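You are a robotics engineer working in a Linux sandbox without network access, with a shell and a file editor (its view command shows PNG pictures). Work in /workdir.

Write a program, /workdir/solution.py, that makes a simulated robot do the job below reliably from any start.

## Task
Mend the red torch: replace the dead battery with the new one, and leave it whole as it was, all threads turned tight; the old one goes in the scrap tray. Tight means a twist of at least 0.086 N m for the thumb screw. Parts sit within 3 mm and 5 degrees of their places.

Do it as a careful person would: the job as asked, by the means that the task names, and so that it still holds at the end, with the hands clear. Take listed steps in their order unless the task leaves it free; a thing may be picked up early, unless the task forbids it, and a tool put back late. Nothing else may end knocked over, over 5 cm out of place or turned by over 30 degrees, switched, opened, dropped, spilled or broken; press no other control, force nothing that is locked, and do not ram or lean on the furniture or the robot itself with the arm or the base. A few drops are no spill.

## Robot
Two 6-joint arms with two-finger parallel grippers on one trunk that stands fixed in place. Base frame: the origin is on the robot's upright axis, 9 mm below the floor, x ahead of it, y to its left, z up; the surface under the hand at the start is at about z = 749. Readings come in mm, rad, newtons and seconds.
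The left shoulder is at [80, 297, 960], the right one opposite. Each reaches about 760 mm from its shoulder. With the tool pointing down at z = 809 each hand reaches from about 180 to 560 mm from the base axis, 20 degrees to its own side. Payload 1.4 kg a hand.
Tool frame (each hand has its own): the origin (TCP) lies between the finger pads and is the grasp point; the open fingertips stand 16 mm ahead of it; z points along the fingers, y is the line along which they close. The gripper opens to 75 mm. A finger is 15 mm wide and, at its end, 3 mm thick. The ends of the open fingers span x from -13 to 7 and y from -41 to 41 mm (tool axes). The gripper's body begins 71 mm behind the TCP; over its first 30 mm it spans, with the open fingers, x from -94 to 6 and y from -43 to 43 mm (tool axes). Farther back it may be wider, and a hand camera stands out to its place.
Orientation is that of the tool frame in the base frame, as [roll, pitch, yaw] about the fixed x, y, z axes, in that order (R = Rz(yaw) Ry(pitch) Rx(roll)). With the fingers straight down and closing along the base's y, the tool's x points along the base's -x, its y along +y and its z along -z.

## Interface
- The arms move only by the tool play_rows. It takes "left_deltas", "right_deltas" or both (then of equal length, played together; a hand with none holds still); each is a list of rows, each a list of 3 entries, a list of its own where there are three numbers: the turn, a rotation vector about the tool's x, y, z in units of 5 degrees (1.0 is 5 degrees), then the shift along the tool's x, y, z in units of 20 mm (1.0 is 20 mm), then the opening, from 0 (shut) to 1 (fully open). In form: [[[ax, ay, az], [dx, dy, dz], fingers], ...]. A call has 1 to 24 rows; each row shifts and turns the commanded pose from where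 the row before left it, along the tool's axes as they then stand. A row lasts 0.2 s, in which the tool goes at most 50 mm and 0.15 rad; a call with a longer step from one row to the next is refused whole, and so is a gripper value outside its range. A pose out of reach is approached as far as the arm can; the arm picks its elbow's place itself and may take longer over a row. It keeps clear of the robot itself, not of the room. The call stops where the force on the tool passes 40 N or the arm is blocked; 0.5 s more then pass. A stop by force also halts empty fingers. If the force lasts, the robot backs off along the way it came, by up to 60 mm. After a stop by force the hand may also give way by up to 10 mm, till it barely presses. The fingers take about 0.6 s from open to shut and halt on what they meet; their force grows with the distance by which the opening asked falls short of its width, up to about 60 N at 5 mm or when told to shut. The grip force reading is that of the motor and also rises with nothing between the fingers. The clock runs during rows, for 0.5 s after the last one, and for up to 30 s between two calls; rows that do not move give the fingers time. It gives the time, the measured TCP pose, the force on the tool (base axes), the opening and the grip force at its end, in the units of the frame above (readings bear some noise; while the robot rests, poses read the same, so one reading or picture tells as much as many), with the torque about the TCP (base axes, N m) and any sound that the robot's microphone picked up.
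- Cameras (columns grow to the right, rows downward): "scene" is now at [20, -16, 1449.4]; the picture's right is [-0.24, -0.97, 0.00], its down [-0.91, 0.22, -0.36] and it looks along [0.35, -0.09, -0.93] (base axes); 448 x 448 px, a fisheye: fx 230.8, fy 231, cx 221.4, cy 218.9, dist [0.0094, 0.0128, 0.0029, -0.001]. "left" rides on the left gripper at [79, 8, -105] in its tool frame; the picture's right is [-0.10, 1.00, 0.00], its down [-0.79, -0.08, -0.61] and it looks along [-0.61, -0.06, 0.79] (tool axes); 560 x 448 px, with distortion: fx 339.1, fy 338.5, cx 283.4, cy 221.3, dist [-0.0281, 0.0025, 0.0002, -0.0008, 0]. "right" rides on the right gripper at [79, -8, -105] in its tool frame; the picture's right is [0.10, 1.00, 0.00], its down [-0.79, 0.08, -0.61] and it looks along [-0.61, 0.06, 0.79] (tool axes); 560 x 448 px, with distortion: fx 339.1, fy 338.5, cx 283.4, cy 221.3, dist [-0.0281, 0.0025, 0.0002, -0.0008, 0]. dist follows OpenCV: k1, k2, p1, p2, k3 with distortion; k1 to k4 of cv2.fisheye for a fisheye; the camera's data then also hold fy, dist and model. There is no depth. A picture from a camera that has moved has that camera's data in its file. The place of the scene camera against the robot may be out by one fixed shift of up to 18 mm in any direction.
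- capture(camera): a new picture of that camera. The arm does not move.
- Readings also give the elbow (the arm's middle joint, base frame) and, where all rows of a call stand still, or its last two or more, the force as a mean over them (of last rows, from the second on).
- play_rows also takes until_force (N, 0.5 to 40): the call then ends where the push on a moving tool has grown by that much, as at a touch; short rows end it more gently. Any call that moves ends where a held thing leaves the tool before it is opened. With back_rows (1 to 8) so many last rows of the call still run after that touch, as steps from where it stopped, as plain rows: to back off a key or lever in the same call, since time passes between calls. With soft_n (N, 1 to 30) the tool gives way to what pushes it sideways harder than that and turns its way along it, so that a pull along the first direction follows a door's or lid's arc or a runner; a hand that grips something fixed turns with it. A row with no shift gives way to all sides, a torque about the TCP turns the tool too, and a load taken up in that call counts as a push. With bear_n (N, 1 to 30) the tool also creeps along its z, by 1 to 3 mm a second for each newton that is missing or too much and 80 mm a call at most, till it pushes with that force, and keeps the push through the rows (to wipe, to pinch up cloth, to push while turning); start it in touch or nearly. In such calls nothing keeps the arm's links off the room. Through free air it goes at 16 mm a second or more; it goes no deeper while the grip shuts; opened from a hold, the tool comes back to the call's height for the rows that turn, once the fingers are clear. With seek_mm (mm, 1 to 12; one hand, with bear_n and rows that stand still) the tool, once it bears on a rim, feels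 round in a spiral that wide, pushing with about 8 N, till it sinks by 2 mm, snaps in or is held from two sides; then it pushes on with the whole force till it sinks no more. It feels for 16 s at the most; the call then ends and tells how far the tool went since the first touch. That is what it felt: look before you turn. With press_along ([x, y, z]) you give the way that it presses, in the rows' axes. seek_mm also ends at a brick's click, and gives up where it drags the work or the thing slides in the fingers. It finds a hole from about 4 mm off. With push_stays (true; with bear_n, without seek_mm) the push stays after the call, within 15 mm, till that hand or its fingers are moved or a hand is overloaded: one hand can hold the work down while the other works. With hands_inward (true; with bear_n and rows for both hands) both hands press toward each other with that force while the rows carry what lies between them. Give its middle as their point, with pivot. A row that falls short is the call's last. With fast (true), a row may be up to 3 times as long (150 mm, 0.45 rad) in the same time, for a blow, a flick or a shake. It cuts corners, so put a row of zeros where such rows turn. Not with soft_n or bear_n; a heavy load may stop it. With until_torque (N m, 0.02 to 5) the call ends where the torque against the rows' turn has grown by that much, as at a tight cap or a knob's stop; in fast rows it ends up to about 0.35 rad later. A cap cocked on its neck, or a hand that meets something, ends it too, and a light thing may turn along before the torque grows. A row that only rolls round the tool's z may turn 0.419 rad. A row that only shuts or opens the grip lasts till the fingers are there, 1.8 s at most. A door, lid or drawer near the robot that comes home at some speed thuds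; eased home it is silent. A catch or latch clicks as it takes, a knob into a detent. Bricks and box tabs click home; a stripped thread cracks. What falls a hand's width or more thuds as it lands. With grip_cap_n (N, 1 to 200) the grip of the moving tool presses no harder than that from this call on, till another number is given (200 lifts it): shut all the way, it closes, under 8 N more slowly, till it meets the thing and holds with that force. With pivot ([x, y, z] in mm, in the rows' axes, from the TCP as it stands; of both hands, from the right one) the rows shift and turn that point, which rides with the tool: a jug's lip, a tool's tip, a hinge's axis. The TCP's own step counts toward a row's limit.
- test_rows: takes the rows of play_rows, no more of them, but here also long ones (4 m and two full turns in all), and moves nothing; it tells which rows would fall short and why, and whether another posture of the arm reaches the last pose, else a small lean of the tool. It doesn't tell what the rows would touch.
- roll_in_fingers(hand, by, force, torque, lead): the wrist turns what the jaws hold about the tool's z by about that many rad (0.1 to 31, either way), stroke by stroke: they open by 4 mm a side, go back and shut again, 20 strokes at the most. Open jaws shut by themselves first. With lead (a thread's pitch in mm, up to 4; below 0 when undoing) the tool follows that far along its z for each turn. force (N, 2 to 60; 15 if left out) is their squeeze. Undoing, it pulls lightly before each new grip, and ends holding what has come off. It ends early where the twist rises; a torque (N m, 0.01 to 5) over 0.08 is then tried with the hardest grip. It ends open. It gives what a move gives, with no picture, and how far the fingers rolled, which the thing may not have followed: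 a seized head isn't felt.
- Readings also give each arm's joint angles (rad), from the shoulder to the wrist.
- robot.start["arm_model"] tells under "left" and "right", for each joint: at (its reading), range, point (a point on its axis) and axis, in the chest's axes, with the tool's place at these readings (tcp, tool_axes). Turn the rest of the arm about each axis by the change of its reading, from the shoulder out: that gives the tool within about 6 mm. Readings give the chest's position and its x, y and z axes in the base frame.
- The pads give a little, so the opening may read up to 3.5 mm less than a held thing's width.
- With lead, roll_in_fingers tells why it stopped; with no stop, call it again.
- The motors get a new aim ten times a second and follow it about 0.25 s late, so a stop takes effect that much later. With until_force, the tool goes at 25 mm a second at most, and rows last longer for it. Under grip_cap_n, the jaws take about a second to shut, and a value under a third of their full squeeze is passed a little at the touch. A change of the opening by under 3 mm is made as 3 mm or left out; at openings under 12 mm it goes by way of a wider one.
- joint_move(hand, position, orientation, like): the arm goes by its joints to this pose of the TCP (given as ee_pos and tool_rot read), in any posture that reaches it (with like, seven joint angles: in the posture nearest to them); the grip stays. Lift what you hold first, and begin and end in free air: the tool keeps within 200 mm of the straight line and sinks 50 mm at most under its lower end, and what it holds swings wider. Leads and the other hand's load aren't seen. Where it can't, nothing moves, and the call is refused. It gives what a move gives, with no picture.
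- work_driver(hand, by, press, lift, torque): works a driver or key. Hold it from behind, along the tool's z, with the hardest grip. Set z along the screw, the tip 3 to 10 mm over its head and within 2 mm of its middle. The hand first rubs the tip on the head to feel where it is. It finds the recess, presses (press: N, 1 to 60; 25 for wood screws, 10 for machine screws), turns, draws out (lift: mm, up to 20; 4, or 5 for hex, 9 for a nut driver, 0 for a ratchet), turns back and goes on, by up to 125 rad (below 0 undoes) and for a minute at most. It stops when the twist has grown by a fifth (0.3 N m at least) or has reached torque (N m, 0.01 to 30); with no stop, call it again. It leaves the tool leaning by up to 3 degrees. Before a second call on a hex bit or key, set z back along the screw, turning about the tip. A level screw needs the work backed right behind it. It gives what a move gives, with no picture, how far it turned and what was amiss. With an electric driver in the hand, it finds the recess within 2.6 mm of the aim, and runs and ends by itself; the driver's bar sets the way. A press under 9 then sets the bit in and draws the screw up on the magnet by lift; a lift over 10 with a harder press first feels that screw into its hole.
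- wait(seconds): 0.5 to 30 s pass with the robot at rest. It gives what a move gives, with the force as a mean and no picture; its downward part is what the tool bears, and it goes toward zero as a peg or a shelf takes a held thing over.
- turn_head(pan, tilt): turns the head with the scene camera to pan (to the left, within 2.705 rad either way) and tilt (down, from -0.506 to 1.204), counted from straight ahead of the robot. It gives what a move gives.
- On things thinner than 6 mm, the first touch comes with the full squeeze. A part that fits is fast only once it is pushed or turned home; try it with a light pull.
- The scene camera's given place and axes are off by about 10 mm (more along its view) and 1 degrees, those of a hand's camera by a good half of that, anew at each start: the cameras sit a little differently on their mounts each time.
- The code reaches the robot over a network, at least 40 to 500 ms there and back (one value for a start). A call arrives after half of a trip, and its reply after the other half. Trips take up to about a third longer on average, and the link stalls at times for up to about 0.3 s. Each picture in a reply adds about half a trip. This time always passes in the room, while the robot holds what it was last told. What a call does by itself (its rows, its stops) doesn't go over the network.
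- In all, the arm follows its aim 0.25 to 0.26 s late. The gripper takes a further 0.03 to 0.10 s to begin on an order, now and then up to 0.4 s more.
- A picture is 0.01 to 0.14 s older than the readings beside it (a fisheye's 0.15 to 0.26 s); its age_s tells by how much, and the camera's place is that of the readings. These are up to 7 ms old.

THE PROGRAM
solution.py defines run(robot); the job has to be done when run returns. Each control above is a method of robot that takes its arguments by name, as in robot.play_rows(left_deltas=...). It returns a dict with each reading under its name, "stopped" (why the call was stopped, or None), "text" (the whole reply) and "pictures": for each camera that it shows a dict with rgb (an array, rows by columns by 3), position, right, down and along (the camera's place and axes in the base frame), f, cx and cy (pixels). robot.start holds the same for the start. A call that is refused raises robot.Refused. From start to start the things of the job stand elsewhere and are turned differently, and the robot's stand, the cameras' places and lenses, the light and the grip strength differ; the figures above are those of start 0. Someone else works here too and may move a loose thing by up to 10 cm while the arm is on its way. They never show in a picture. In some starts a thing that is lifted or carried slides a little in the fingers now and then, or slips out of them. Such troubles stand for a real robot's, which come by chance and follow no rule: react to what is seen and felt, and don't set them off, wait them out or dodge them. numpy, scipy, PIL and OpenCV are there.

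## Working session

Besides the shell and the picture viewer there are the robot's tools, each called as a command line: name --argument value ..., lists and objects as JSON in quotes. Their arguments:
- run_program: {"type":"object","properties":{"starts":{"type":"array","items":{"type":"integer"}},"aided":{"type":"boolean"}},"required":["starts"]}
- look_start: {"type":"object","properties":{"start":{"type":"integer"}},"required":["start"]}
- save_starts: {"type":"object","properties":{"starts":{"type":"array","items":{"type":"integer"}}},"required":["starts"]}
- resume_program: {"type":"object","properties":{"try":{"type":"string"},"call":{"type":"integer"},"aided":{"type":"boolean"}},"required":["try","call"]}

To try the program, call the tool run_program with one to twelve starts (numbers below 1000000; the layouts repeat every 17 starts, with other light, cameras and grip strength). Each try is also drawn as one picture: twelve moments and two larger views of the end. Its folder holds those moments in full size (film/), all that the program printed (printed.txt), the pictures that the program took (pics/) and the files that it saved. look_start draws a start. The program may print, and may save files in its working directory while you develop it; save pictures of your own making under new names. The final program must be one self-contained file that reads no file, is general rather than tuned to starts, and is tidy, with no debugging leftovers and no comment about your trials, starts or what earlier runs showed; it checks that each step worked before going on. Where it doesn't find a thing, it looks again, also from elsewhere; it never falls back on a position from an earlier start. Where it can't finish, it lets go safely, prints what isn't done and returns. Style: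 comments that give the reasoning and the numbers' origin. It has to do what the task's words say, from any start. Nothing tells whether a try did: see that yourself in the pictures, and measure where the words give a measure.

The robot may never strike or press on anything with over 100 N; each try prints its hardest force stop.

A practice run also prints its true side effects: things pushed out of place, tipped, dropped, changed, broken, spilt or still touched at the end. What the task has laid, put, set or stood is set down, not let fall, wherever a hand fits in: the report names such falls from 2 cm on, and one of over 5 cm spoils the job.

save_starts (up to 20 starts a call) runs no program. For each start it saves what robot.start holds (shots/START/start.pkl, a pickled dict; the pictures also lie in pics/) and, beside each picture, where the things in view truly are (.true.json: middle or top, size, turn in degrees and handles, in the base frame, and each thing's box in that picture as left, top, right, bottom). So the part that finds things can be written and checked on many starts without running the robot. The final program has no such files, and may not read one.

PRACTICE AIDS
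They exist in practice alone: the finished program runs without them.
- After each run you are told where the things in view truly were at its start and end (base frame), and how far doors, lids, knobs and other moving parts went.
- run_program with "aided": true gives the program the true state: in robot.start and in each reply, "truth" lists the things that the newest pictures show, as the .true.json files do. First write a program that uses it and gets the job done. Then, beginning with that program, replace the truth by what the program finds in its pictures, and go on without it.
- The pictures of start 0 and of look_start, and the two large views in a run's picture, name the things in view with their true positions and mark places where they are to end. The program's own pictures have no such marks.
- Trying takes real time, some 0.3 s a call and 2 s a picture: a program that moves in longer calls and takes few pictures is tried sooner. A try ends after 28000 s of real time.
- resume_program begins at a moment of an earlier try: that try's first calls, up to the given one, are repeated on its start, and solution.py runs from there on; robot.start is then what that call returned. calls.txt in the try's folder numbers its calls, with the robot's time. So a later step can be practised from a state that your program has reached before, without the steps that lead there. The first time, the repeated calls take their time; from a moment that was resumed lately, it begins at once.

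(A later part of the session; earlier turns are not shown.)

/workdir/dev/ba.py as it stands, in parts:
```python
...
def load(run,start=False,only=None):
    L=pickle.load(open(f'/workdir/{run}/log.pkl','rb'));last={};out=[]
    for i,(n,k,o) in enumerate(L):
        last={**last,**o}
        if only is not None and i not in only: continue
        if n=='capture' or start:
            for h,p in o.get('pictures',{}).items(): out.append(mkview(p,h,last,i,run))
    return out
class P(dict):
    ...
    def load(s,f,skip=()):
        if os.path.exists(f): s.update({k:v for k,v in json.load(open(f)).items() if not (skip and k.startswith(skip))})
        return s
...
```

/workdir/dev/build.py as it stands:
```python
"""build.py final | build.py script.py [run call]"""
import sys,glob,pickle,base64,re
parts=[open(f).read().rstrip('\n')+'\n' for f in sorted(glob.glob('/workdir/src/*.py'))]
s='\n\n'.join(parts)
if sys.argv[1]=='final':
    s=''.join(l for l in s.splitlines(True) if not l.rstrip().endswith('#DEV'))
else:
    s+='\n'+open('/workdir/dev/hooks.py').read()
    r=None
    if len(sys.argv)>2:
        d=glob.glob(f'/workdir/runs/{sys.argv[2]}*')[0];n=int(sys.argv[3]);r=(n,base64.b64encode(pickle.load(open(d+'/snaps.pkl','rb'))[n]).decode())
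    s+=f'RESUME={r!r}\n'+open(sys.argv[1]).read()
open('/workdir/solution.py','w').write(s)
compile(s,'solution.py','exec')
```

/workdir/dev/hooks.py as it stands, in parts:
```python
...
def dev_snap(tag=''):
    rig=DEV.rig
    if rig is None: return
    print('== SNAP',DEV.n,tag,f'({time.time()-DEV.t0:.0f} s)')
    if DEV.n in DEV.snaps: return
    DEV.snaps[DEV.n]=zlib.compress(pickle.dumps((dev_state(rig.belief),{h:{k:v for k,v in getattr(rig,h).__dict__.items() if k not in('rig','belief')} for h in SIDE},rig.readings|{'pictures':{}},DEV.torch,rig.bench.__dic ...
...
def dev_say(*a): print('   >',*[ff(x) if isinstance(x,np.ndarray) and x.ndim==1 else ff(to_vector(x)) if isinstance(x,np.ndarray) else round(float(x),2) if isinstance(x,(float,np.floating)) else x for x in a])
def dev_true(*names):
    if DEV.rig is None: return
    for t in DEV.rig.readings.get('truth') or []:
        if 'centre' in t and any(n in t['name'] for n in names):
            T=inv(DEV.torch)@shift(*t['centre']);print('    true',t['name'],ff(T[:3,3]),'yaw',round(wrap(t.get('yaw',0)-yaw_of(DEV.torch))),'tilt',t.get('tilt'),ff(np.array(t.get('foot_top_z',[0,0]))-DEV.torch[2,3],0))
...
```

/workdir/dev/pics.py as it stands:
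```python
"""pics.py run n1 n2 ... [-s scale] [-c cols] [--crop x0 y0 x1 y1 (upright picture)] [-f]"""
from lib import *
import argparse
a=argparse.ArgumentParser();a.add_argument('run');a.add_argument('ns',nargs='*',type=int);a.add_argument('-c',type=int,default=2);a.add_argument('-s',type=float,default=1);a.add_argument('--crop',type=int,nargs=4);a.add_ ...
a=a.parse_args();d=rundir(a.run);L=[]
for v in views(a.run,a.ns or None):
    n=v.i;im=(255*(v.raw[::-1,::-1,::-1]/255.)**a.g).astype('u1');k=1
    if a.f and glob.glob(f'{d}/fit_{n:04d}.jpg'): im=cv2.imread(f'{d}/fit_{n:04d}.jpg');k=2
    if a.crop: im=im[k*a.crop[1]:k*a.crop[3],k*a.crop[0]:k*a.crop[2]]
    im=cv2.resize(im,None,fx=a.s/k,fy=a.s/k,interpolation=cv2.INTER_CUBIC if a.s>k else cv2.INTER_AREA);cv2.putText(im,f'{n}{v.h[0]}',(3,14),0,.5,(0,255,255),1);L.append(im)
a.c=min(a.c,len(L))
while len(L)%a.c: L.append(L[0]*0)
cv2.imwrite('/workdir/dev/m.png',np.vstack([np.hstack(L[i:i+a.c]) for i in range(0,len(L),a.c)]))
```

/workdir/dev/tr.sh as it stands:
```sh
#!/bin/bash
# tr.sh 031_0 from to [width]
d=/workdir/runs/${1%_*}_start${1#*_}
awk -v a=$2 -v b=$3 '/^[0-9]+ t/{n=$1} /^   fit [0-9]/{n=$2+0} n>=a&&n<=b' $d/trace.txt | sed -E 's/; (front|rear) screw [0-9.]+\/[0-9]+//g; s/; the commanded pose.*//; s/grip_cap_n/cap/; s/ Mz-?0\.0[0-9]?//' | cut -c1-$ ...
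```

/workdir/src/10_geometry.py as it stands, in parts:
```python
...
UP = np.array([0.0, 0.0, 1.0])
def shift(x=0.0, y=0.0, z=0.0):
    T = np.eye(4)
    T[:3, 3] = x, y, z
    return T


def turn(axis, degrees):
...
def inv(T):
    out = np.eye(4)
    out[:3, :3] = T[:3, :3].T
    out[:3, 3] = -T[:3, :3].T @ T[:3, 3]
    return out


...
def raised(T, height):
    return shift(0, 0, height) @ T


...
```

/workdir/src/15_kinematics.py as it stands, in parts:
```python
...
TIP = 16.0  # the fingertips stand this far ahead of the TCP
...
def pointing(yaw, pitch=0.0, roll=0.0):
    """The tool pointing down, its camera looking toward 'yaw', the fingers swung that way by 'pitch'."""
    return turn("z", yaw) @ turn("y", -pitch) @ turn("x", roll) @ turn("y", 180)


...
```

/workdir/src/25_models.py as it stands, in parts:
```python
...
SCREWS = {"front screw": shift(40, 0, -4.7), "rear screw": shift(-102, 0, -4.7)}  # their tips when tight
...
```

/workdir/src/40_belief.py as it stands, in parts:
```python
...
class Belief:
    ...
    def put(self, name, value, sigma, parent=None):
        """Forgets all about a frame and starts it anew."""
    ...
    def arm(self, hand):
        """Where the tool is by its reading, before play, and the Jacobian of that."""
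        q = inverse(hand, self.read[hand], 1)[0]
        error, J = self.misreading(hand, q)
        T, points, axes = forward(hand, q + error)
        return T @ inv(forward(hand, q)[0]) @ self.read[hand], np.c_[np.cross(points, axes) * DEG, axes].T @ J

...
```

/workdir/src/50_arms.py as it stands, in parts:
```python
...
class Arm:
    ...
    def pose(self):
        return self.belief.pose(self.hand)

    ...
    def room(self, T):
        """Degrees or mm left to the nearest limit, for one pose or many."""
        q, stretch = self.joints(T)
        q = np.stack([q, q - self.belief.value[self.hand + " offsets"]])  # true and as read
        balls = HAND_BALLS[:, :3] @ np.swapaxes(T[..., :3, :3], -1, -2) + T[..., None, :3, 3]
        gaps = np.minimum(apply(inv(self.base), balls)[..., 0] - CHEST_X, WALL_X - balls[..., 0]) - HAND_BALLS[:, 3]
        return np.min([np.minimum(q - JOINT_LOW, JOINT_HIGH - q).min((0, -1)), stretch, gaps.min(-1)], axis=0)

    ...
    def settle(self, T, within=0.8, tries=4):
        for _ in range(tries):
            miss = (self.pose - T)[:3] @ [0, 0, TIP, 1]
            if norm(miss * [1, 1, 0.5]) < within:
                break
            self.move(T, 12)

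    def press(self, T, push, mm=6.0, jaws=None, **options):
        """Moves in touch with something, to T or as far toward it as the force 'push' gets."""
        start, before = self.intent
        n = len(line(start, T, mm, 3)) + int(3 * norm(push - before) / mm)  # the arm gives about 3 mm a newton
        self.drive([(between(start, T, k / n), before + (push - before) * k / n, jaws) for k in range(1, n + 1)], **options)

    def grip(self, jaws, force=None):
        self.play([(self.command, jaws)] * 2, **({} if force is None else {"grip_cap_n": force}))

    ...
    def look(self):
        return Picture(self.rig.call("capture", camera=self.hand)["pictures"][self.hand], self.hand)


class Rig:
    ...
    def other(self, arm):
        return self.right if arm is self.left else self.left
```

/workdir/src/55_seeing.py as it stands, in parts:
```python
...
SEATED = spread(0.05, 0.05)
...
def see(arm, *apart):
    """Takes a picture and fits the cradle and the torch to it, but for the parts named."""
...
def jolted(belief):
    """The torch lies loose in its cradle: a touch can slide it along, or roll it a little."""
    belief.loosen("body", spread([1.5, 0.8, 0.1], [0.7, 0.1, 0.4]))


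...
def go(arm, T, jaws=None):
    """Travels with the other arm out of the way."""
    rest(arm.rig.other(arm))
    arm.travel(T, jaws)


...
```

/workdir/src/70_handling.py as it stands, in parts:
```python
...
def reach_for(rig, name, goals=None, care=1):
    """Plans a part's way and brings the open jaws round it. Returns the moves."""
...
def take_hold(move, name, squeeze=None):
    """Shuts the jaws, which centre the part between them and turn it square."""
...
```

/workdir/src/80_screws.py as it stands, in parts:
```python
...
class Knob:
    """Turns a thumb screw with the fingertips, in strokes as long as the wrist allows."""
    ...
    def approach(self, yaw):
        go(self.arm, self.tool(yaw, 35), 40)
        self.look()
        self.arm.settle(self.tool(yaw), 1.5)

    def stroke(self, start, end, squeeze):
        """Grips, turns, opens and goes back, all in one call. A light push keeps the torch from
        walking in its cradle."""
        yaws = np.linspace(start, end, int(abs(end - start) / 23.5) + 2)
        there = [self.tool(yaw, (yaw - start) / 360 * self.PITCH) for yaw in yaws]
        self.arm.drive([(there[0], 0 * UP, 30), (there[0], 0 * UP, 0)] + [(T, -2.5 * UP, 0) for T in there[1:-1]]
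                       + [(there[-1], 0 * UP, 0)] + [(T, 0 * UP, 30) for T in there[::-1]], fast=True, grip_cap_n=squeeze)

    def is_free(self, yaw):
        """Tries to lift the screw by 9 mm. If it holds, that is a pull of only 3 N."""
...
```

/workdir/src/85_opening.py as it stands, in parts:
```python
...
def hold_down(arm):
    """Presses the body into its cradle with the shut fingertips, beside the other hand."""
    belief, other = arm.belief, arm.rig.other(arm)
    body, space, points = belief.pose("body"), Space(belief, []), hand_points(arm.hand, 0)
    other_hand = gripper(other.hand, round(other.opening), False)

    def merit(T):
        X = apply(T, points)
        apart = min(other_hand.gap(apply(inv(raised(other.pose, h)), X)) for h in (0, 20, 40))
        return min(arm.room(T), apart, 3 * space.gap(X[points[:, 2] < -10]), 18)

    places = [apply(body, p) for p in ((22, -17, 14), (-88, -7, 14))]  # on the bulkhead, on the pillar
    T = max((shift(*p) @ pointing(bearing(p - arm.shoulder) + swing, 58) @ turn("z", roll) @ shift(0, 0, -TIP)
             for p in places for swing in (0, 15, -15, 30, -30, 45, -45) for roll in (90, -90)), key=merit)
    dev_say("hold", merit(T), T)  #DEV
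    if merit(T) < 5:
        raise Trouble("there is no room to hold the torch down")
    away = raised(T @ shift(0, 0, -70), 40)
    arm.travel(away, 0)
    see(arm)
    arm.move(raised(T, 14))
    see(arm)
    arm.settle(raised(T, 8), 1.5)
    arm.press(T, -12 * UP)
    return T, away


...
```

View /workdir/dev/m.png

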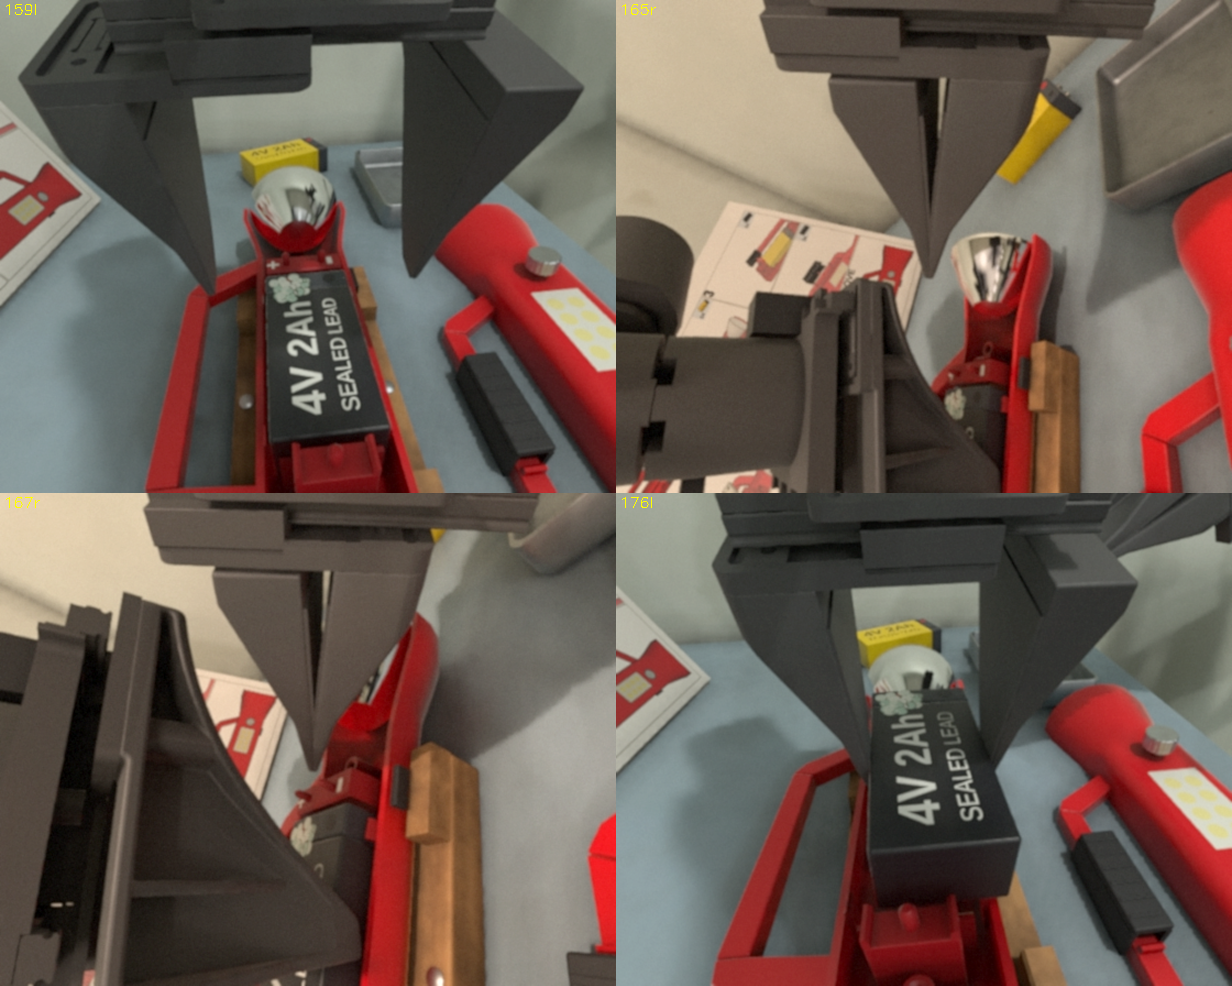

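```bash
cd /workdir && sed -i 's/((22, -17, 14), (-88, -7, 14))/((22, 2, 14), (-88, -7, 14))/' src/85_opening.py && cat > dev/x.py <<'EOF'
def main(rig,b,L,R):
    move = reach_for(rig, "dead battery")[0];arm,helper=move.arm,rig.other(move.arm)
    take_hold(move, "dead battery");dev_snap('held')
    held, away = hold_down(helper);helper.look()
    T=arm.pose
    for h in (4,8,12,16,20,24,28,32,38,45):
        arm.press(raised(T,h),0*UP,4)
        if h in(16,32): arm.look();dev_true('body','dead')
EOF
python3 dev/build.py dev/x.py 031_start0 157
```

```text
(no output)
```

resume_program --try "runs/031_start0" --call 157 --aided true

```text
start 0: the program ran to its end; ended at 352 s after 26 calls; force stops 0; side effects: wt dead is still touched; wt case is still touched; picture: runs/032_start0/film.png
truly, at the start (base frame, mm): new battery middle [600.0, -52.0, 764.0], turned -117.0 degrees; case cover middle [442.0, 164.0, 809.0], turned -51.0 degrees; grip clip middle [456.0, 222.0, 793.0], turned -51.0 degrees; thumb screw middle [366.0, 234.0, 808.0], turned -51.0 degrees; scrap tray top [459.0, -76.0, 753.0], turned -51.0 degrees; torch body middle [442.0, 164.0, 786.0], turned -51.0 degrees; scrap tray middle [459.0, -76.0, 762.0], turned -51.0 degrees; leaflet middle [694.0, 335.0, 882.0], turned -57.0 degrees; brown mailer right lid wing middle [196.0, 575.0, 751.0], turned to 0.0 degrees (shut 90.0, open 0.0)
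truly, at the end (base frame, mm): new battery middle [600.0, -52.0, 764.0], turned -117.0 degrees; side lamp middle [312.0, 314.0, 754.0], turned -51.0 degrees; case cover middle [315.0, 84.0, 769.0], turned -51.0 degrees; battery keeper middle [262.0, 248.0, 755.0], turned -50.0 degrees; grip clip middle [329.0, 141.0, 760.0], turned -51.0 degrees; thumb screw middle [330.0, 44.0, 772.0], turned 148.0 degrees; dead battery middle [412.0, 179.0, 833.0], turned -50.0 degrees; torch body middle [444.0, 163.0, 786.0], turned -51.0 degrees; scrap tray middle [459.0, -76.0, 762.0], turned -51.0 degrees; leaflet middle [694.0, 335.0, 882.0], turned -57.0 degrees; brown mailer right back ear middle [137.0, 517.0, 751.0], turned to 0.0 degrees (shut 90.0, open 0.0); brown mailer right lid wing middle [196.0, 575.0, 751.0], turned to 0.0 degrees (shut 90.0, open 0.0)
truly, parts that move: brown mailer right lid wing turns from 90 (shut) to 0 (open) degrees: 0 at the start, 0 to 0 on the way, 0 at the end; brown mailer lid turns from 90 (shut) to 0 (open) degrees: -0 at the start, -0 to -0 on the way, -0 at the end; brown mailer back wall turns from 90 (shut) to 0 (open) degrees: -0 at the start, -0 to -0 on the way, -0 at the end; brown mailer front wall turns from 90 (shut) to 0 (open) degrees: 0 at the start, 0 to 0 on the way, 0 at the end; brown mailer left lid wing turns from 90 (shut) to 0 (open) degrees: 0 at the start, 0 to 0 on the way, 0 at the end; brown mailer left back ear turns from 90 (shut) to 0 (open) degrees: 0 at the start, 0 to 0 on the way, 0 at the end; brown mailer right back ear turns from 90 (shut) to 0 (open) degrees: 0 at the start, 0 to 0 on the way, 0 at the end
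```

```bash
cd /workdir && dev/tr.sh 032_0 162 300
```

```text
162 t325 L2  tip[-31.9 0.1 41.8] r[0.1 0.2 -0.4] push[-0.1 0.1 -0.1] o75.0 g0 
163 t328 L2 cap=50 tip[-33.3 -0.4 40.2] r[0.1 -0.0 -0.3] push[0.1 -0.2 0.8] o43.6 g48 
== SNAP 163 held (360 s)
   > hold 16.13 -85.2 -20.7 62.4 -121.9 -5.3 3.0
164 t333 R22  tip[-79.6 -64.7 131.2] r[-174.9 0.2 -58.0] push[0.1 -1.4 0.8] o0.0 g42 
   fit 165r 0.68 z1.0 cradle 0.86/169 [-0.6 -0.5 0.7 0.0 0.1 -0.1]; body 0.35/68
166 t335 R4  tip[-84.8 -8.6 68.3] r[-174.9 0.0 -57.9] push[0.2 0.4 -0.3] o0.0 g42 
   fit 167r 0.67 z2.3 cradle 0.94/239 [1.0 0.8 -0.2 -0.2 -0.1 -0.2]; body 0.18/93
168 t336 R1  tip[-87.5 -8.9 62.1] r[-175.1 0.0 -57.9] push[0.0 1.6 -0.9] o0.0 g41 
169 t338 R1  tip[-86.6 -6.4 62.9] r[-175.1 0.1 -58.1] push[-0.1 0.2 -0.1] o0.0 g42 
170 t340 R8  tip[-86.9 -10.7 51.8] r[-175.0 -0.2 -56.8] push[0.2 2.7 -12.6] Mz-0.13 o0.0 g42 
172 t341 L1  tip[-34.0 -0.9 41.2] r[0.1 -0.3 -0.5] push[0.1 -0.0 1.0] o43.6 g48 
173 t342 L1  tip[-33.7 -0.0 43.9] r[0.2 -0.3 -0.5] push[0.1 -0.1 1.6] o43.6 g48 
174 t343 L1  tip[-34.2 -0.1 45.7] r[0.2 -0.6 -0.8] push[0.3 -0.0 2.5] o43.6 g48 
175 t344 L2  tip[-32.3 0.3 56.6] r[0.2 -0.1 -0.3] push[0.1 0.1 -0.7] o43.6 g48 
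    true dead battery -29.9 1.4 55.0 yaw 1 tilt 0 40 70
    true torch body 2.0 15.4 37.0 yaw 0 tilt 0 1 73
177 t346 L1  tip[-33.5 -0.1 60.9] r[0.2 -0.1 -0.4] push[0.1 0.1 -0.8] o43.6 g48 
178 t347 L2  tip[-33.0 1.1 64.8] r[0.2 -0.0 -0.3] push[0.1 0.0 -0.7] o43.6 g48 
179 t348 L1  tip[-33.6 1.1 68.9] r[0.3 -0.1 -0.5] push[0.1 0.1 -0.8] o43.6 g47 
180 t349 L2  tip[-33.6 0.9 74.1] r[0.3 -0.1 -0.5] push[0.1 0.2 -1.4] o43.6 g48 
    true dead battery -30.5 0.6 72.0 yaw 1 tilt 0 57 87
    true torch body 2.0 15.4 37.0 yaw 0 tilt 0 1 73
182 t350 L2  tip[-33.5 0.9 78.6] r[0.2 -0.2 -0.4] push[0.2 0.1 -0.7] o43.6 g48 
183 t352 L2  tip[-32.9 0.6 85.8] r[0.2 -0.0 -0.4] push[0.1 0.1 -0.7] o43.6 g47 
== SNAP 183 end (392 s)
```

```bash
cd /workdir && cat > dev/x.py <<'EOF'
def main(rig,b,L,R):
    k=Knob(rig,'rear screw')
    for i in range(2): k.stroke(k.low,k.high,20);k.is_free(k.low)
    move = reach_for(rig, "cover")[0];arm=move.arm
    take_hold(move, "cover");dev_snap('held');b.load[arm.hand]=0
    T=arm.pose
    for h in (4,8,12,16,20,24,28,32,38,45):
        arm.press(raised(T,h),0*UP,5)
        if h in(16,45): arm.look();dev_true('body','cover','screw','clip')
EOF
python3 dev/build.py dev/x.py 031_start10 105
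```

```text
(no output)
```

resume_program --try "runs/031_start10" --call 105 --aided true

```text
start 10: the program ran to its end; ended at 326 s after 36 calls; force stops 0; side effects: wt case was pushed out of place; wt cover is still touched; picture: runs/033_start10/film.png
truly, at the start (base frame, mm): new battery middle [633.0, -301.0, 755.0], turned -145.0 degrees; case cover middle [451.0, -87.0, 800.0], turned -84.0 degrees; grip clip middle [495.0, -46.0, 784.0], turned -84.0 degrees; thumb screw middle [426.0, 13.0, 799.0], turned -84.0 degrees; scrap tray top [333.0, -297.0, 744.0], turned -84.0 degrees; scrap tray middle [333.0, -297.0, 753.0], turned -84.0 degrees; brown mailer right outer wall middle [311.0, 355.0, 742.0], turned to -0.0 degrees (shut 90.0, open 0.0); brown mailer middle [299.0, 469.0, 742.0], turned -84.0 degrees; brown mailer right wall top middle [314.0, 320.0, 742.0], turned to -0.0 degrees (shut 90.0, open 0.0); brown mailer right front ear middle [228.0, 359.0, 742.0], turned to -0.0 degrees (shut 90.0, open 0.0); brown mailer right back ear middle [391.0, 376.0, 742.0], turned to 0.0 degrees (shut 90.0, open 0.0); brown mailer front wall middle [217.0, 460.0, 742.0], turned to 0.0 degrees (shut 90.0, open 0.0); brown mailer right inner wall middle [318.0, 286.0, 742.0], turned to -0.0 degrees (shut 90.0, open 0.0); brown mailer back wall middle [382.0, 478.0, 742.0], turned to -0.0 degrees (shut 90.0, open 0.0); brown mailer right lid wing middle [472.0, 392.0, 742.0], turned to 0.0 degrees (shut 90.0, open 0.0); brown mailer lid middle [462.0, 486.0, 742.0], turned to -0.0 degrees (shut 90.0, open 0.0)
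truly, at the end (base frame, mm): new battery middle [633.0, -301.0, 755.0], turned -145.0 degrees; case cover middle [446.0, -90.0, 827.0], turned -84.0 degrees; grip clip middle [489.0, -50.0, 809.0], turned -84.0 degrees; thumb screw middle [420.0, 10.0, 826.0], turned -91.0 degrees; thumb screw middle [435.0, -131.0, 828.0], turned 109.0 degrees; scrap tray top [333.0, -297.0, 744.0], turned -84.0 degrees; torch body middle [446.0, -90.0, 802.0], turned -84.0 degrees; scrap tray middle [333.0, -297.0, 753.0], turned -84.0 degrees; brown mailer right inner wall middle [318.0, 286.0, 742.0], turned to -0.0 degrees (shut 90.0, open 0.0); brown mailer right wall top middle [314.0, 320.0, 742.0], turned to -0.0 degrees (shut 90.0, open 0.0); brown mailer right outer wall middle [311.0, 355.0, 742.0], turned to -0.0 degrees (shut 90.0, open 0.0); leaflet middle [694.0, 6.0, 873.0], turned -89.0 degrees; brown mailer right back ear middle [391.0, 376.0, 742.0], turned to 0.0 degrees (shut 90.0, open 0.0); brown mailer right front ear middle [228.0, 359.0, 742.0], turned to -0.0 degrees (shut 90.0, open 0.0); brown mailer right lid wing middle [472.0, 392.0, 742.0], turned to 0.0 degrees (shut 90.0, open 0.0); brown mailer middle [299.0, 469.0, 742.0], turned -84.0 degrees
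truly, parts that move: brown mailer right outer wall turns from 90 (shut) to 0 (open) degrees: -0 at the start, -0 to -0 on the way, -0 at the end; brown mailer right wall top turns from 90 (shut) to 0 (open) degrees: -0 at the start, -0 to -0 on the way, -0 at the end; brown mailer right front ear turns from 90 (shut) to 0 (open) degrees: -0 at the start, -0 to -0 on the way, -0 at the end; brown mailer right back ear turns from 90 (shut) to 0 (open) degrees: 0 at the start, 0 to 0 on the way, 0 at the end; brown mailer front wall turns from 90 (shut) to 0 (open) degrees: 0 at the start, 0 to 0 on the way, 0 at the end; brown mailer right inner wall turns from 90 (shut) to 0 (open) degrees: -0 at the start, -0 to -0 on the way, -0 at the end; brown mailer back wall turns from 90 (shut) to 0 (open) degrees: -0 at the start, -0 to -0 on the way, -0 at the end; brown mailer right lid wing turns from 90 (shut) to 0 (open) degrees: 0 at the start, 0 to 0 on the way, 0 at the end
```

```bash
cd /workdir && grep rise runs/033*/trace.txt; sed -n '/SNAP/,$p' runs/033*/trace.txt | cut -c1-130
```

```text
   > rise 2.17
   > rise 9.09
== SNAP 129 held (350 s)
130 t314 R1  tip[2.1 -0.9 44.3] r[-179.7 -0.2 0.8] push[-0.2 -0.3 1.0] Mz-0.01 o55.8 g26 
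131 t315 R1  tip[2.4 -1.1 45.3] r[-179.7 0.1 1.1] push[-0.1 -0.3 2.2] Mz-0.09 o55.8 g26 
132 t316 R1  tip[2.9 -1.7 46.2] r[-179.7 0.1 1.3] push[-0.2 -0.4 3.3] Mz-0.04 o55.8 g26 
133 t317 R1  tip[1.2 -2.9 47.1] r[-179.4 -0.2 1.4] push[-0.4 -0.6 4.3] Mz0.05 o55.8 g26 
    true case cover -0.1 13.5 64.0 yaw 0 tilt 1 44 84
    true grip clip -36.4 60.6 47.0 yaw 0 tilt 2 36 58
    true thumb screw -102.3 -1.9 63.0 yaw -7 tilt 2 40 86
    true thumb screw 40.5 -1.8 63.0 yaw -167 tilt 2 40 86
    true torch body -0.1 13.5 39.0 yaw 0 tilt 2 1 76
135 t319 R1  tip[2.8 -2.6 48.7] r[-179.6 -0.2 1.5] push[-0.5 -0.7 5.3] Mz-0.05 o55.8 g26 
136 t320 R1  tip[1.8 -3.7 50.6] r[-179.7 -0.3 1.8] push[-0.7 -0.5 5.8] Mz-0.06 o55.8 g26 
137 t321 R1  tip[3.4 -4.3 54.1] r[-179.7 -0.4 1.9] push[-0.8 -0.5 6.1] Mz-0.1 o55.8 g26 
138 t322 R1  tip[4.7 -7.6 57.8] r[-179.7 -0.7 2.6] push[-1.0 -0.1 6.0] Mz-0.03 o55.8 g26 
139 t324 R2  tip[5.5 -7.4 63.5] r[-179.7 -0.8 2.7] push[-1.1 -0.1 6.2] Mz-0.02 o55.8 g26 
140 t325 R2  tip[3.7 -6.8 71.8] r[-179.5 -0.6 2.5] push[-0.8 -0.1 5.6] Mz-0.02 o55.8 g27 
    true case cover 2.5 9.2 87.0 yaw 0 tilt 2 65 110
    true grip clip -32.8 56.2 69.0 yaw 0 tilt 1 58 80
    true thumb screw -99.7 -6.2 86.0 yaw -7 tilt 1 63 109
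    true thumb screw 42.1 -6.0 88.0 yaw -167 tilt 1 65 110
    true torch body 2.5 9.2 62.0 yaw 0 tilt 1 24 100
== SNAP 141 end (377 s)
```

```bash
cd /workdir && cat > dev/x.py <<'EOF'
def main(rig,b,L,R):
    b.load['right']=0;R.held=None;b.put('cover',np.eye(4),SEATED,'body');R.grip(75);R.move(raised(R.pose,60))
    for n in SCREWS:
        k=Knob(rig,n);k.approach(k.low);k.is_free(k.low)
    dev_snap('a')
    T=b.pose('clip')@shift(0,0,6)@pointing(180,8)@shift(0,0,-TIP);dev_say(R.room(T))
    go(R,raised(T,40),40);jolted(b);see(R);T=b.pose('clip')@shift(0,0,6)@pointing(180,8)@shift(0,0,-TIP);R.settle(T);R.grip(0,200);dev_snap('b')
    P=b.pose('clip')@shift(0,0,10)
    for a in (2,-2,4,-4,6,-6,9,-9):
        R.press(P@turn('y',a)@inv(P)@T,-4*UP)
        if rig.sounds: break
    R.press(T,0*UP);R.look();dev_true('body','cover','clip')
    R.press(raised(T,12),0*UP);R.look();dev_true('body','cover','clip')
EOF
python3 dev/build.py dev/x.py 033_start10 129
```

```text
(no output)
```

resume_program --try "runs/033_start10" --call 129 --aided true

```text
start 10: the program ran to its end; ended at 402 s after 46 calls; force stops 0; side effects: wt grip is still touched; picture: runs/034_start10/film.png
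truly, at the start (base frame, mm): new battery middle [633.0, -301.0, 755.0], turned -145.0 degrees; case cover middle [451.0, -87.0, 800.0], turned -84.0 degrees; grip clip middle [495.0, -46.0, 784.0], turned -84.0 degrees; thumb screw middle [426.0, 13.0, 799.0], turned -84.0 degrees; scrap tray top [333.0, -297.0, 744.0], turned -84.0 degrees; scrap tray middle [333.0, -297.0, 753.0], turned -84.0 degrees; brown mailer right outer wall middle [311.0, 355.0, 742.0], turned to -0.0 degrees (shut 90.0, open 0.0); brown mailer middle [299.0, 469.0, 742.0], turned -84.0 degrees; brown mailer right wall top middle [314.0, 320.0, 742.0], turned to -0.0 degrees (shut 90.0, open 0.0); brown mailer right front ear middle [228.0, 359.0, 742.0], turned to -0.0 degrees (shut 90.0, open 0.0); brown mailer right back ear middle [391.0, 376.0, 742.0], turned to 0.0 degrees (shut 90.0, open 0.0); brown mailer front wall middle [217.0, 460.0, 742.0], turned to 0.0 degrees (shut 90.0, open 0.0); brown mailer right inner wall middle [318.0, 286.0, 742.0], turned to -0.0 degrees (shut 90.0, open 0.0); brown mailer back wall middle [382.0, 478.0, 742.0], turned to -0.0 degrees (shut 90.0, open 0.0); brown mailer right lid wing middle [472.0, 392.0, 742.0], turned to 0.0 degrees (shut 90.0, open 0.0); brown mailer lid middle [462.0, 486.0, 742.0], turned to -0.0 degrees (shut 90.0, open 0.0)
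truly, at the end (base frame, mm): case cover middle [450.0, -88.0, 803.0], turned -83.0 degrees; grip clip middle [493.0, -46.0, 788.0], turned -83.0 degrees; thumb screw middle [424.0, 11.0, 809.0], turned -90.0 degrees; thumb screw middle [441.0, -130.0, 804.0], turned 109.0 degrees; scrap tray top [333.0, -297.0, 744.0], turned -84.0 degrees; torch body middle [450.0, -87.0, 780.0], turned -83.0 degrees; leaflet middle [694.0, 6.0, 873.0], turned -89.0 degrees; brown mailer right inner wall middle [318.0, 286.0, 742.0], turned to -0.0 degrees (shut 90.0, open 0.0); brown mailer right wall top middle [314.0, 320.0, 742.0], turned to -0.0 degrees (shut 90.0, open 0.0); brown mailer right outer wall middle [311.0, 355.0, 742.0], turned to -0.0 degrees (shut 90.0, open 0.0); brown mailer right back ear middle [391.0, 376.0, 742.0], turned to 0.0 degrees (shut 90.0, open 0.0); brown mailer right front ear middle [228.0, 359.0, 742.0], turned to -0.0 degrees (shut 90.0, open 0.0); scrap tray middle [333.0, -297.0, 753.0], turned -84.0 degrees; brown mailer right lid wing middle [472.0, 392.0, 742.0], turned to 0.0 degrees (shut 90.0, open 0.0); brown mailer middle [299.0, 469.0, 742.0], turned -84.0 degrees; brown mailer back wall middle [382.0, 478.0, 742.0], turned to -0.0 degrees (shut 90.0, open 0.0)
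truly, parts that move: brown mailer right outer wall turns from 90 (shut) to 0 (open) degrees: -0 at the start, -0 to -0 on the way, -0 at the end; brown mailer right wall top turns from 90 (shut) to 0 (open) degrees: -0 at the start, -0 to -0 on the way, -0 at the end; brown mailer right front ear turns from 90 (shut) to 0 (open) degrees: -0 at the start, -0 to -0 on the way, -0 at the end; brown mailer right back ear turns from 90 (shut) to 0 (open) degrees: 0 at the start, 0 to 0 on the way, 0 at the end; brown mailer front wall turns from 90 (shut) to 0 (open) degrees: 0 at the start, 0 to 0 on the way, 0 at the end; brown mailer right inner wall turns from 90 (shut) to 0 (open) degrees: -0 at the start, -0 to -0 on the way, -0 at the end; brown mailer back wall turns from 90 (shut) to 0 (open) degrees: -0 at the start, -0 to -0 on the way, -0 at the end; brown mailer right lid wing turns from 90 (shut) to 0 (open) degrees: 0 at the start, 0 to 0 on the way, 0 at the end
```

```bash
cd /workdir && grep rise runs/034*/trace.txt; sed -n '/SNAP.* b /,$p' runs/034*/trace.txt | cut -c1-130
```

```text
   > rise 7.04
   > rise 1.31
== SNAP 163 b (105 s)
164 t385 R3  tip[-35.7 62.7 35.2] r[-179.8 8.9 0.5] push[-0.9 -0.6 -3.2] Mz-0.23 o17.3 g51 
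165 t386 R2  tip[-38.8 60.9 34.1] r[-179.7 7.5 1.6] push[0.9 0.1 -2.8] Mz0.02 o17.3 g51 
166 t388 R2  tip[-35.8 62.0 35.0] r[-179.6 10.6 0.1] push[-1.0 -1.1 -2.9] Mz-0.17 o17.3 g51 
167 t389 R3  tip[-39.7 60.0 35.4] r[-179.7 5.7 1.5] push[1.3 -0.3 -2.8] Mz0.08 o17.3 g51 
168 t391 R4  tip[-36.3 62.1 35.6] r[-179.5 12.3 -0.3] push[-1.1 -1.4 -2.9] Mz-0.07 o17.3 g50 
169 t393 R4  tip[-39.5 59.4 35.5] r[-179.7 4.4 1.1] push[1.6 -0.3 -2.9] Mz0.03 o17.3 g51 
170 t394 R5  tip[-36.8 62.0 35.7] r[-179.5 15.4 -0.1] push[-1.1 -1.2 -3.0] Mz-0.08 o17.3 g51 
171 t397 R6  tip[-38.3 59.2 36.2] r[-179.6 2.0 -0.2] push[2.1 -1.4 -2.7] Mz0.05 o17.3 g51 
172 t399 R5  tip[-35.2 62.3 37.8] r[-179.5 6.0 -0.4] push[-1.5 -1.5 0.3] Mz-0.15 o17.3 g51 
    true case cover 2.0 14.3 61.0 yaw 0 tilt 1 39 84
    true grip clip -35.3 61.4 46.0 yaw 1 tilt 1 35 58
    true torch body 1.0 14.4 39.0 yaw 0 tilt 1 0 77
174 t401 R3  tip[-37.1 60.3 40.4] r[-179.4 6.7 0.7] push[-0.9 -1.3 2.9] Mz-0.02 o17.3 g51 
    true case cover 0.9 13.4 63.0 yaw 1 tilt 2 39 87
    true grip clip -36.4 60.6 48.0 yaw 1 tilt 2 36 60
    true torch body -0.1 13.5 40.0 yaw 1 tilt 2 0 80
== SNAP 175 end (150 s)
```

```bash
cd /workdir && dev/tr.sh 033_10 106 119 130; dev/tr.sh 034_10 135 155 130 | grep -v fit; cd dev; python3 pics.py 034_10 -s 0.75 -c 3
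```

```text
106 t267 L23 fast=True cap=20 tip[-103.8 0.8 72.4] r[-69.8 1.5 -0.7] push[-0.1 -0.2 0.8] o30.3 g0 
107 t268 L1  tip[-103.6 0.9 72.9] r[-69.9 1.1 -0.9] push[0.2 -0.2 0.4] o30.3 g0 
108 t269 L1  tip[-101.8 1.1 75.5] r[-69.5 1.2 -0.5] push[0.0 0.1 -0.4] o30.3 g0 
109 t270 L1  tip[-102.7 -0.0 73.7] r[-69.5 1.3 -0.4] push[-0.2 -0.2 0.3] o30.3 g0 
110 t272 L2 cap=15 tip[-101.3 0.4 77.1] r[-69.5 1.4 -0.5] push[0.2 0.6 -1.2] o16.7 g14 
111 t274 L2  tip[-101.2 -0.4 79.2] r[-69.5 1.7 -0.7] push[-0.3 -0.6 2.4] o16.7 g14 
   > rise 2.17
112 t275 L2  tip[-101.5 0.2 76.7] r[-69.4 1.3 -0.5] push[0.0 -0.2 0.2] o17.0 g14 
113 t277 L2  tip[-101.2 0.2 77.5] r[-69.4 1.3 -0.7] push[0.1 0.0 -0.3] o29.9 g0 
114 t283 L23 fast=True cap=20 tip[-103.0 0.1 71.6] r[-69.8 1.4 -0.9] push[0.1 -0.2 0.8] Mz0.1 o29.6 g0 
115 t284 L1  tip[-101.0 0.5 73.8] r[-69.8 1.4 -0.8] push[0.1 0.2 -0.1] o29.6 g0 
116 t286 L1  tip[-102.2 0.8 74.6] r[-69.5 1.5 -0.5] push[-0.0 0.2 -0.1] o29.6 g0 
117 t288 L2 cap=15 tip[-102.4 1.0 77.4] r[-69.5 1.3 -0.4] push[-0.0 0.2 -1.0] o17.0 g9 
118 t290 L3  tip[-101.9 0.7 86.5] r[-69.6 1.2 -0.2] push[-0.1 -0.1 0.0] o17.0 g9 
   > rise 9.09
119 t291 L2  tip[-102.4 0.7 77.5] r[-69.6 1.2 -0.2] push[-0.2 -0.2 0.1] o17.0 g9 
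135 t326 R3  tip[38.9 -1.8 75.8] r[-8.0 0.1 -0.1] push[-0.1 -0.2 0.0] o39.8 g0 
136 t327 R1  tip[38.1 -1.7 75.3] r[-7.9 -0.2 -0.5] push[0.2 0.0 0.1] o39.8 g0 
137 t328 R1  tip[39.7 -0.7 75.3] r[-7.9 0.2 -0.2] push[-0.2 -0.1 0.0] o39.8 g0 
138 t331 R2 cap=15 tip[39.8 -0.5 74.7] r[-7.7 0.3 -0.2] push[-0.1 -0.1 0.3] o17.0 g13 
139 t332 R2  tip[41.8 0.3 81.7] r[-7.3 0.7 -0.2] push[-0.3 -0.0 0.6] o17.0 g14 
   > rise 7.04
140 t334 R2  tip[40.5 -0.2 74.1] r[-7.7 0.4 -0.4] push[-0.1 0.1 0.0] o17.0 g13 
141 t335 R2  tip[40.3 0.2 74.0] r[-7.8 0.4 -0.2] push[-0.1 -0.0 0.2] o29.9 g0 
   > rear screw left 0 -69.74 162.26
142 t337 R2  tip[40.6 1.4 105.8] r[-7.7 0.4 -0.1] push[-0.3 0.2 -0.8] o29.9 g0 
143 t341 R17  tip[200.1 -118.3 228.3] r[84.4 15.3 0.2] push[0.2 0.4 -2.3] o75.1 g0 
144 t347 L24  tip[-186.2 8.9 155.8] r[-34.2 0.8 3.3] push[-0.2 0.5 -0.6] o39.1 g0 
145 t350 L9  tip[-102.7 -0.3 111.1] r[-69.9 0.5 -0.2] push[-0.1 0.3 -0.5] o39.1 g0 
147 t352 L3  tip[-102.6 -1.2 75.7] r[-69.8 0.8 -0.4] push[-0.1 0.1 -0.1] o39.1 g0 
148 t353 L1  tip[-102.9 -0.7 74.0] r[-69.7 0.6 -0.8] push[0.2 -0.1 0.3] o39.1 g0 
149 t354 L1  tip[-101.4 0.6 74.9] r[-69.6 0.6 -0.3] push[0.0 -0.1 0.1] o39.1 g0 
150 t357 L2 cap=15 tip[-101.3 0.4 74.3] r[-69.5 0.7 -0.3] push[-0.0 -0.1 0.3] o17.0 g10 
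151 t358 L2  tip[-101.8 0.4 75.6] r[-69.5 0.7 -0.3] push[-0.3 -1.1 2.9] o17.0 g10 
   > rise 1.31
152 t359 L2  tip[-101.6 0.4 73.8] r[-69.5 0.7 -0.3] push[-0.0 -0.0 0.2] o17.0 g10 
153 t361 L2  tip[-100.9 0.2 74.3] r[-69.5 0.7 -0.2] push[-0.1 -0.0 0.1] o29.9 g0 
== SNAP 153 a (91 s)
   > 14.52
154 t362 L2  tip[-99.3 -0.0 98.4] r[-69.5 0.6 -0.0] push[-0.1 -0.2 0.3] o29.9 g0 
155 t368 L24  tip[-311.1 -31.8 205.2] r[37.7 10.2 5.3] push[-0.0 -0.0 -0.6] o75.1 g0 
```

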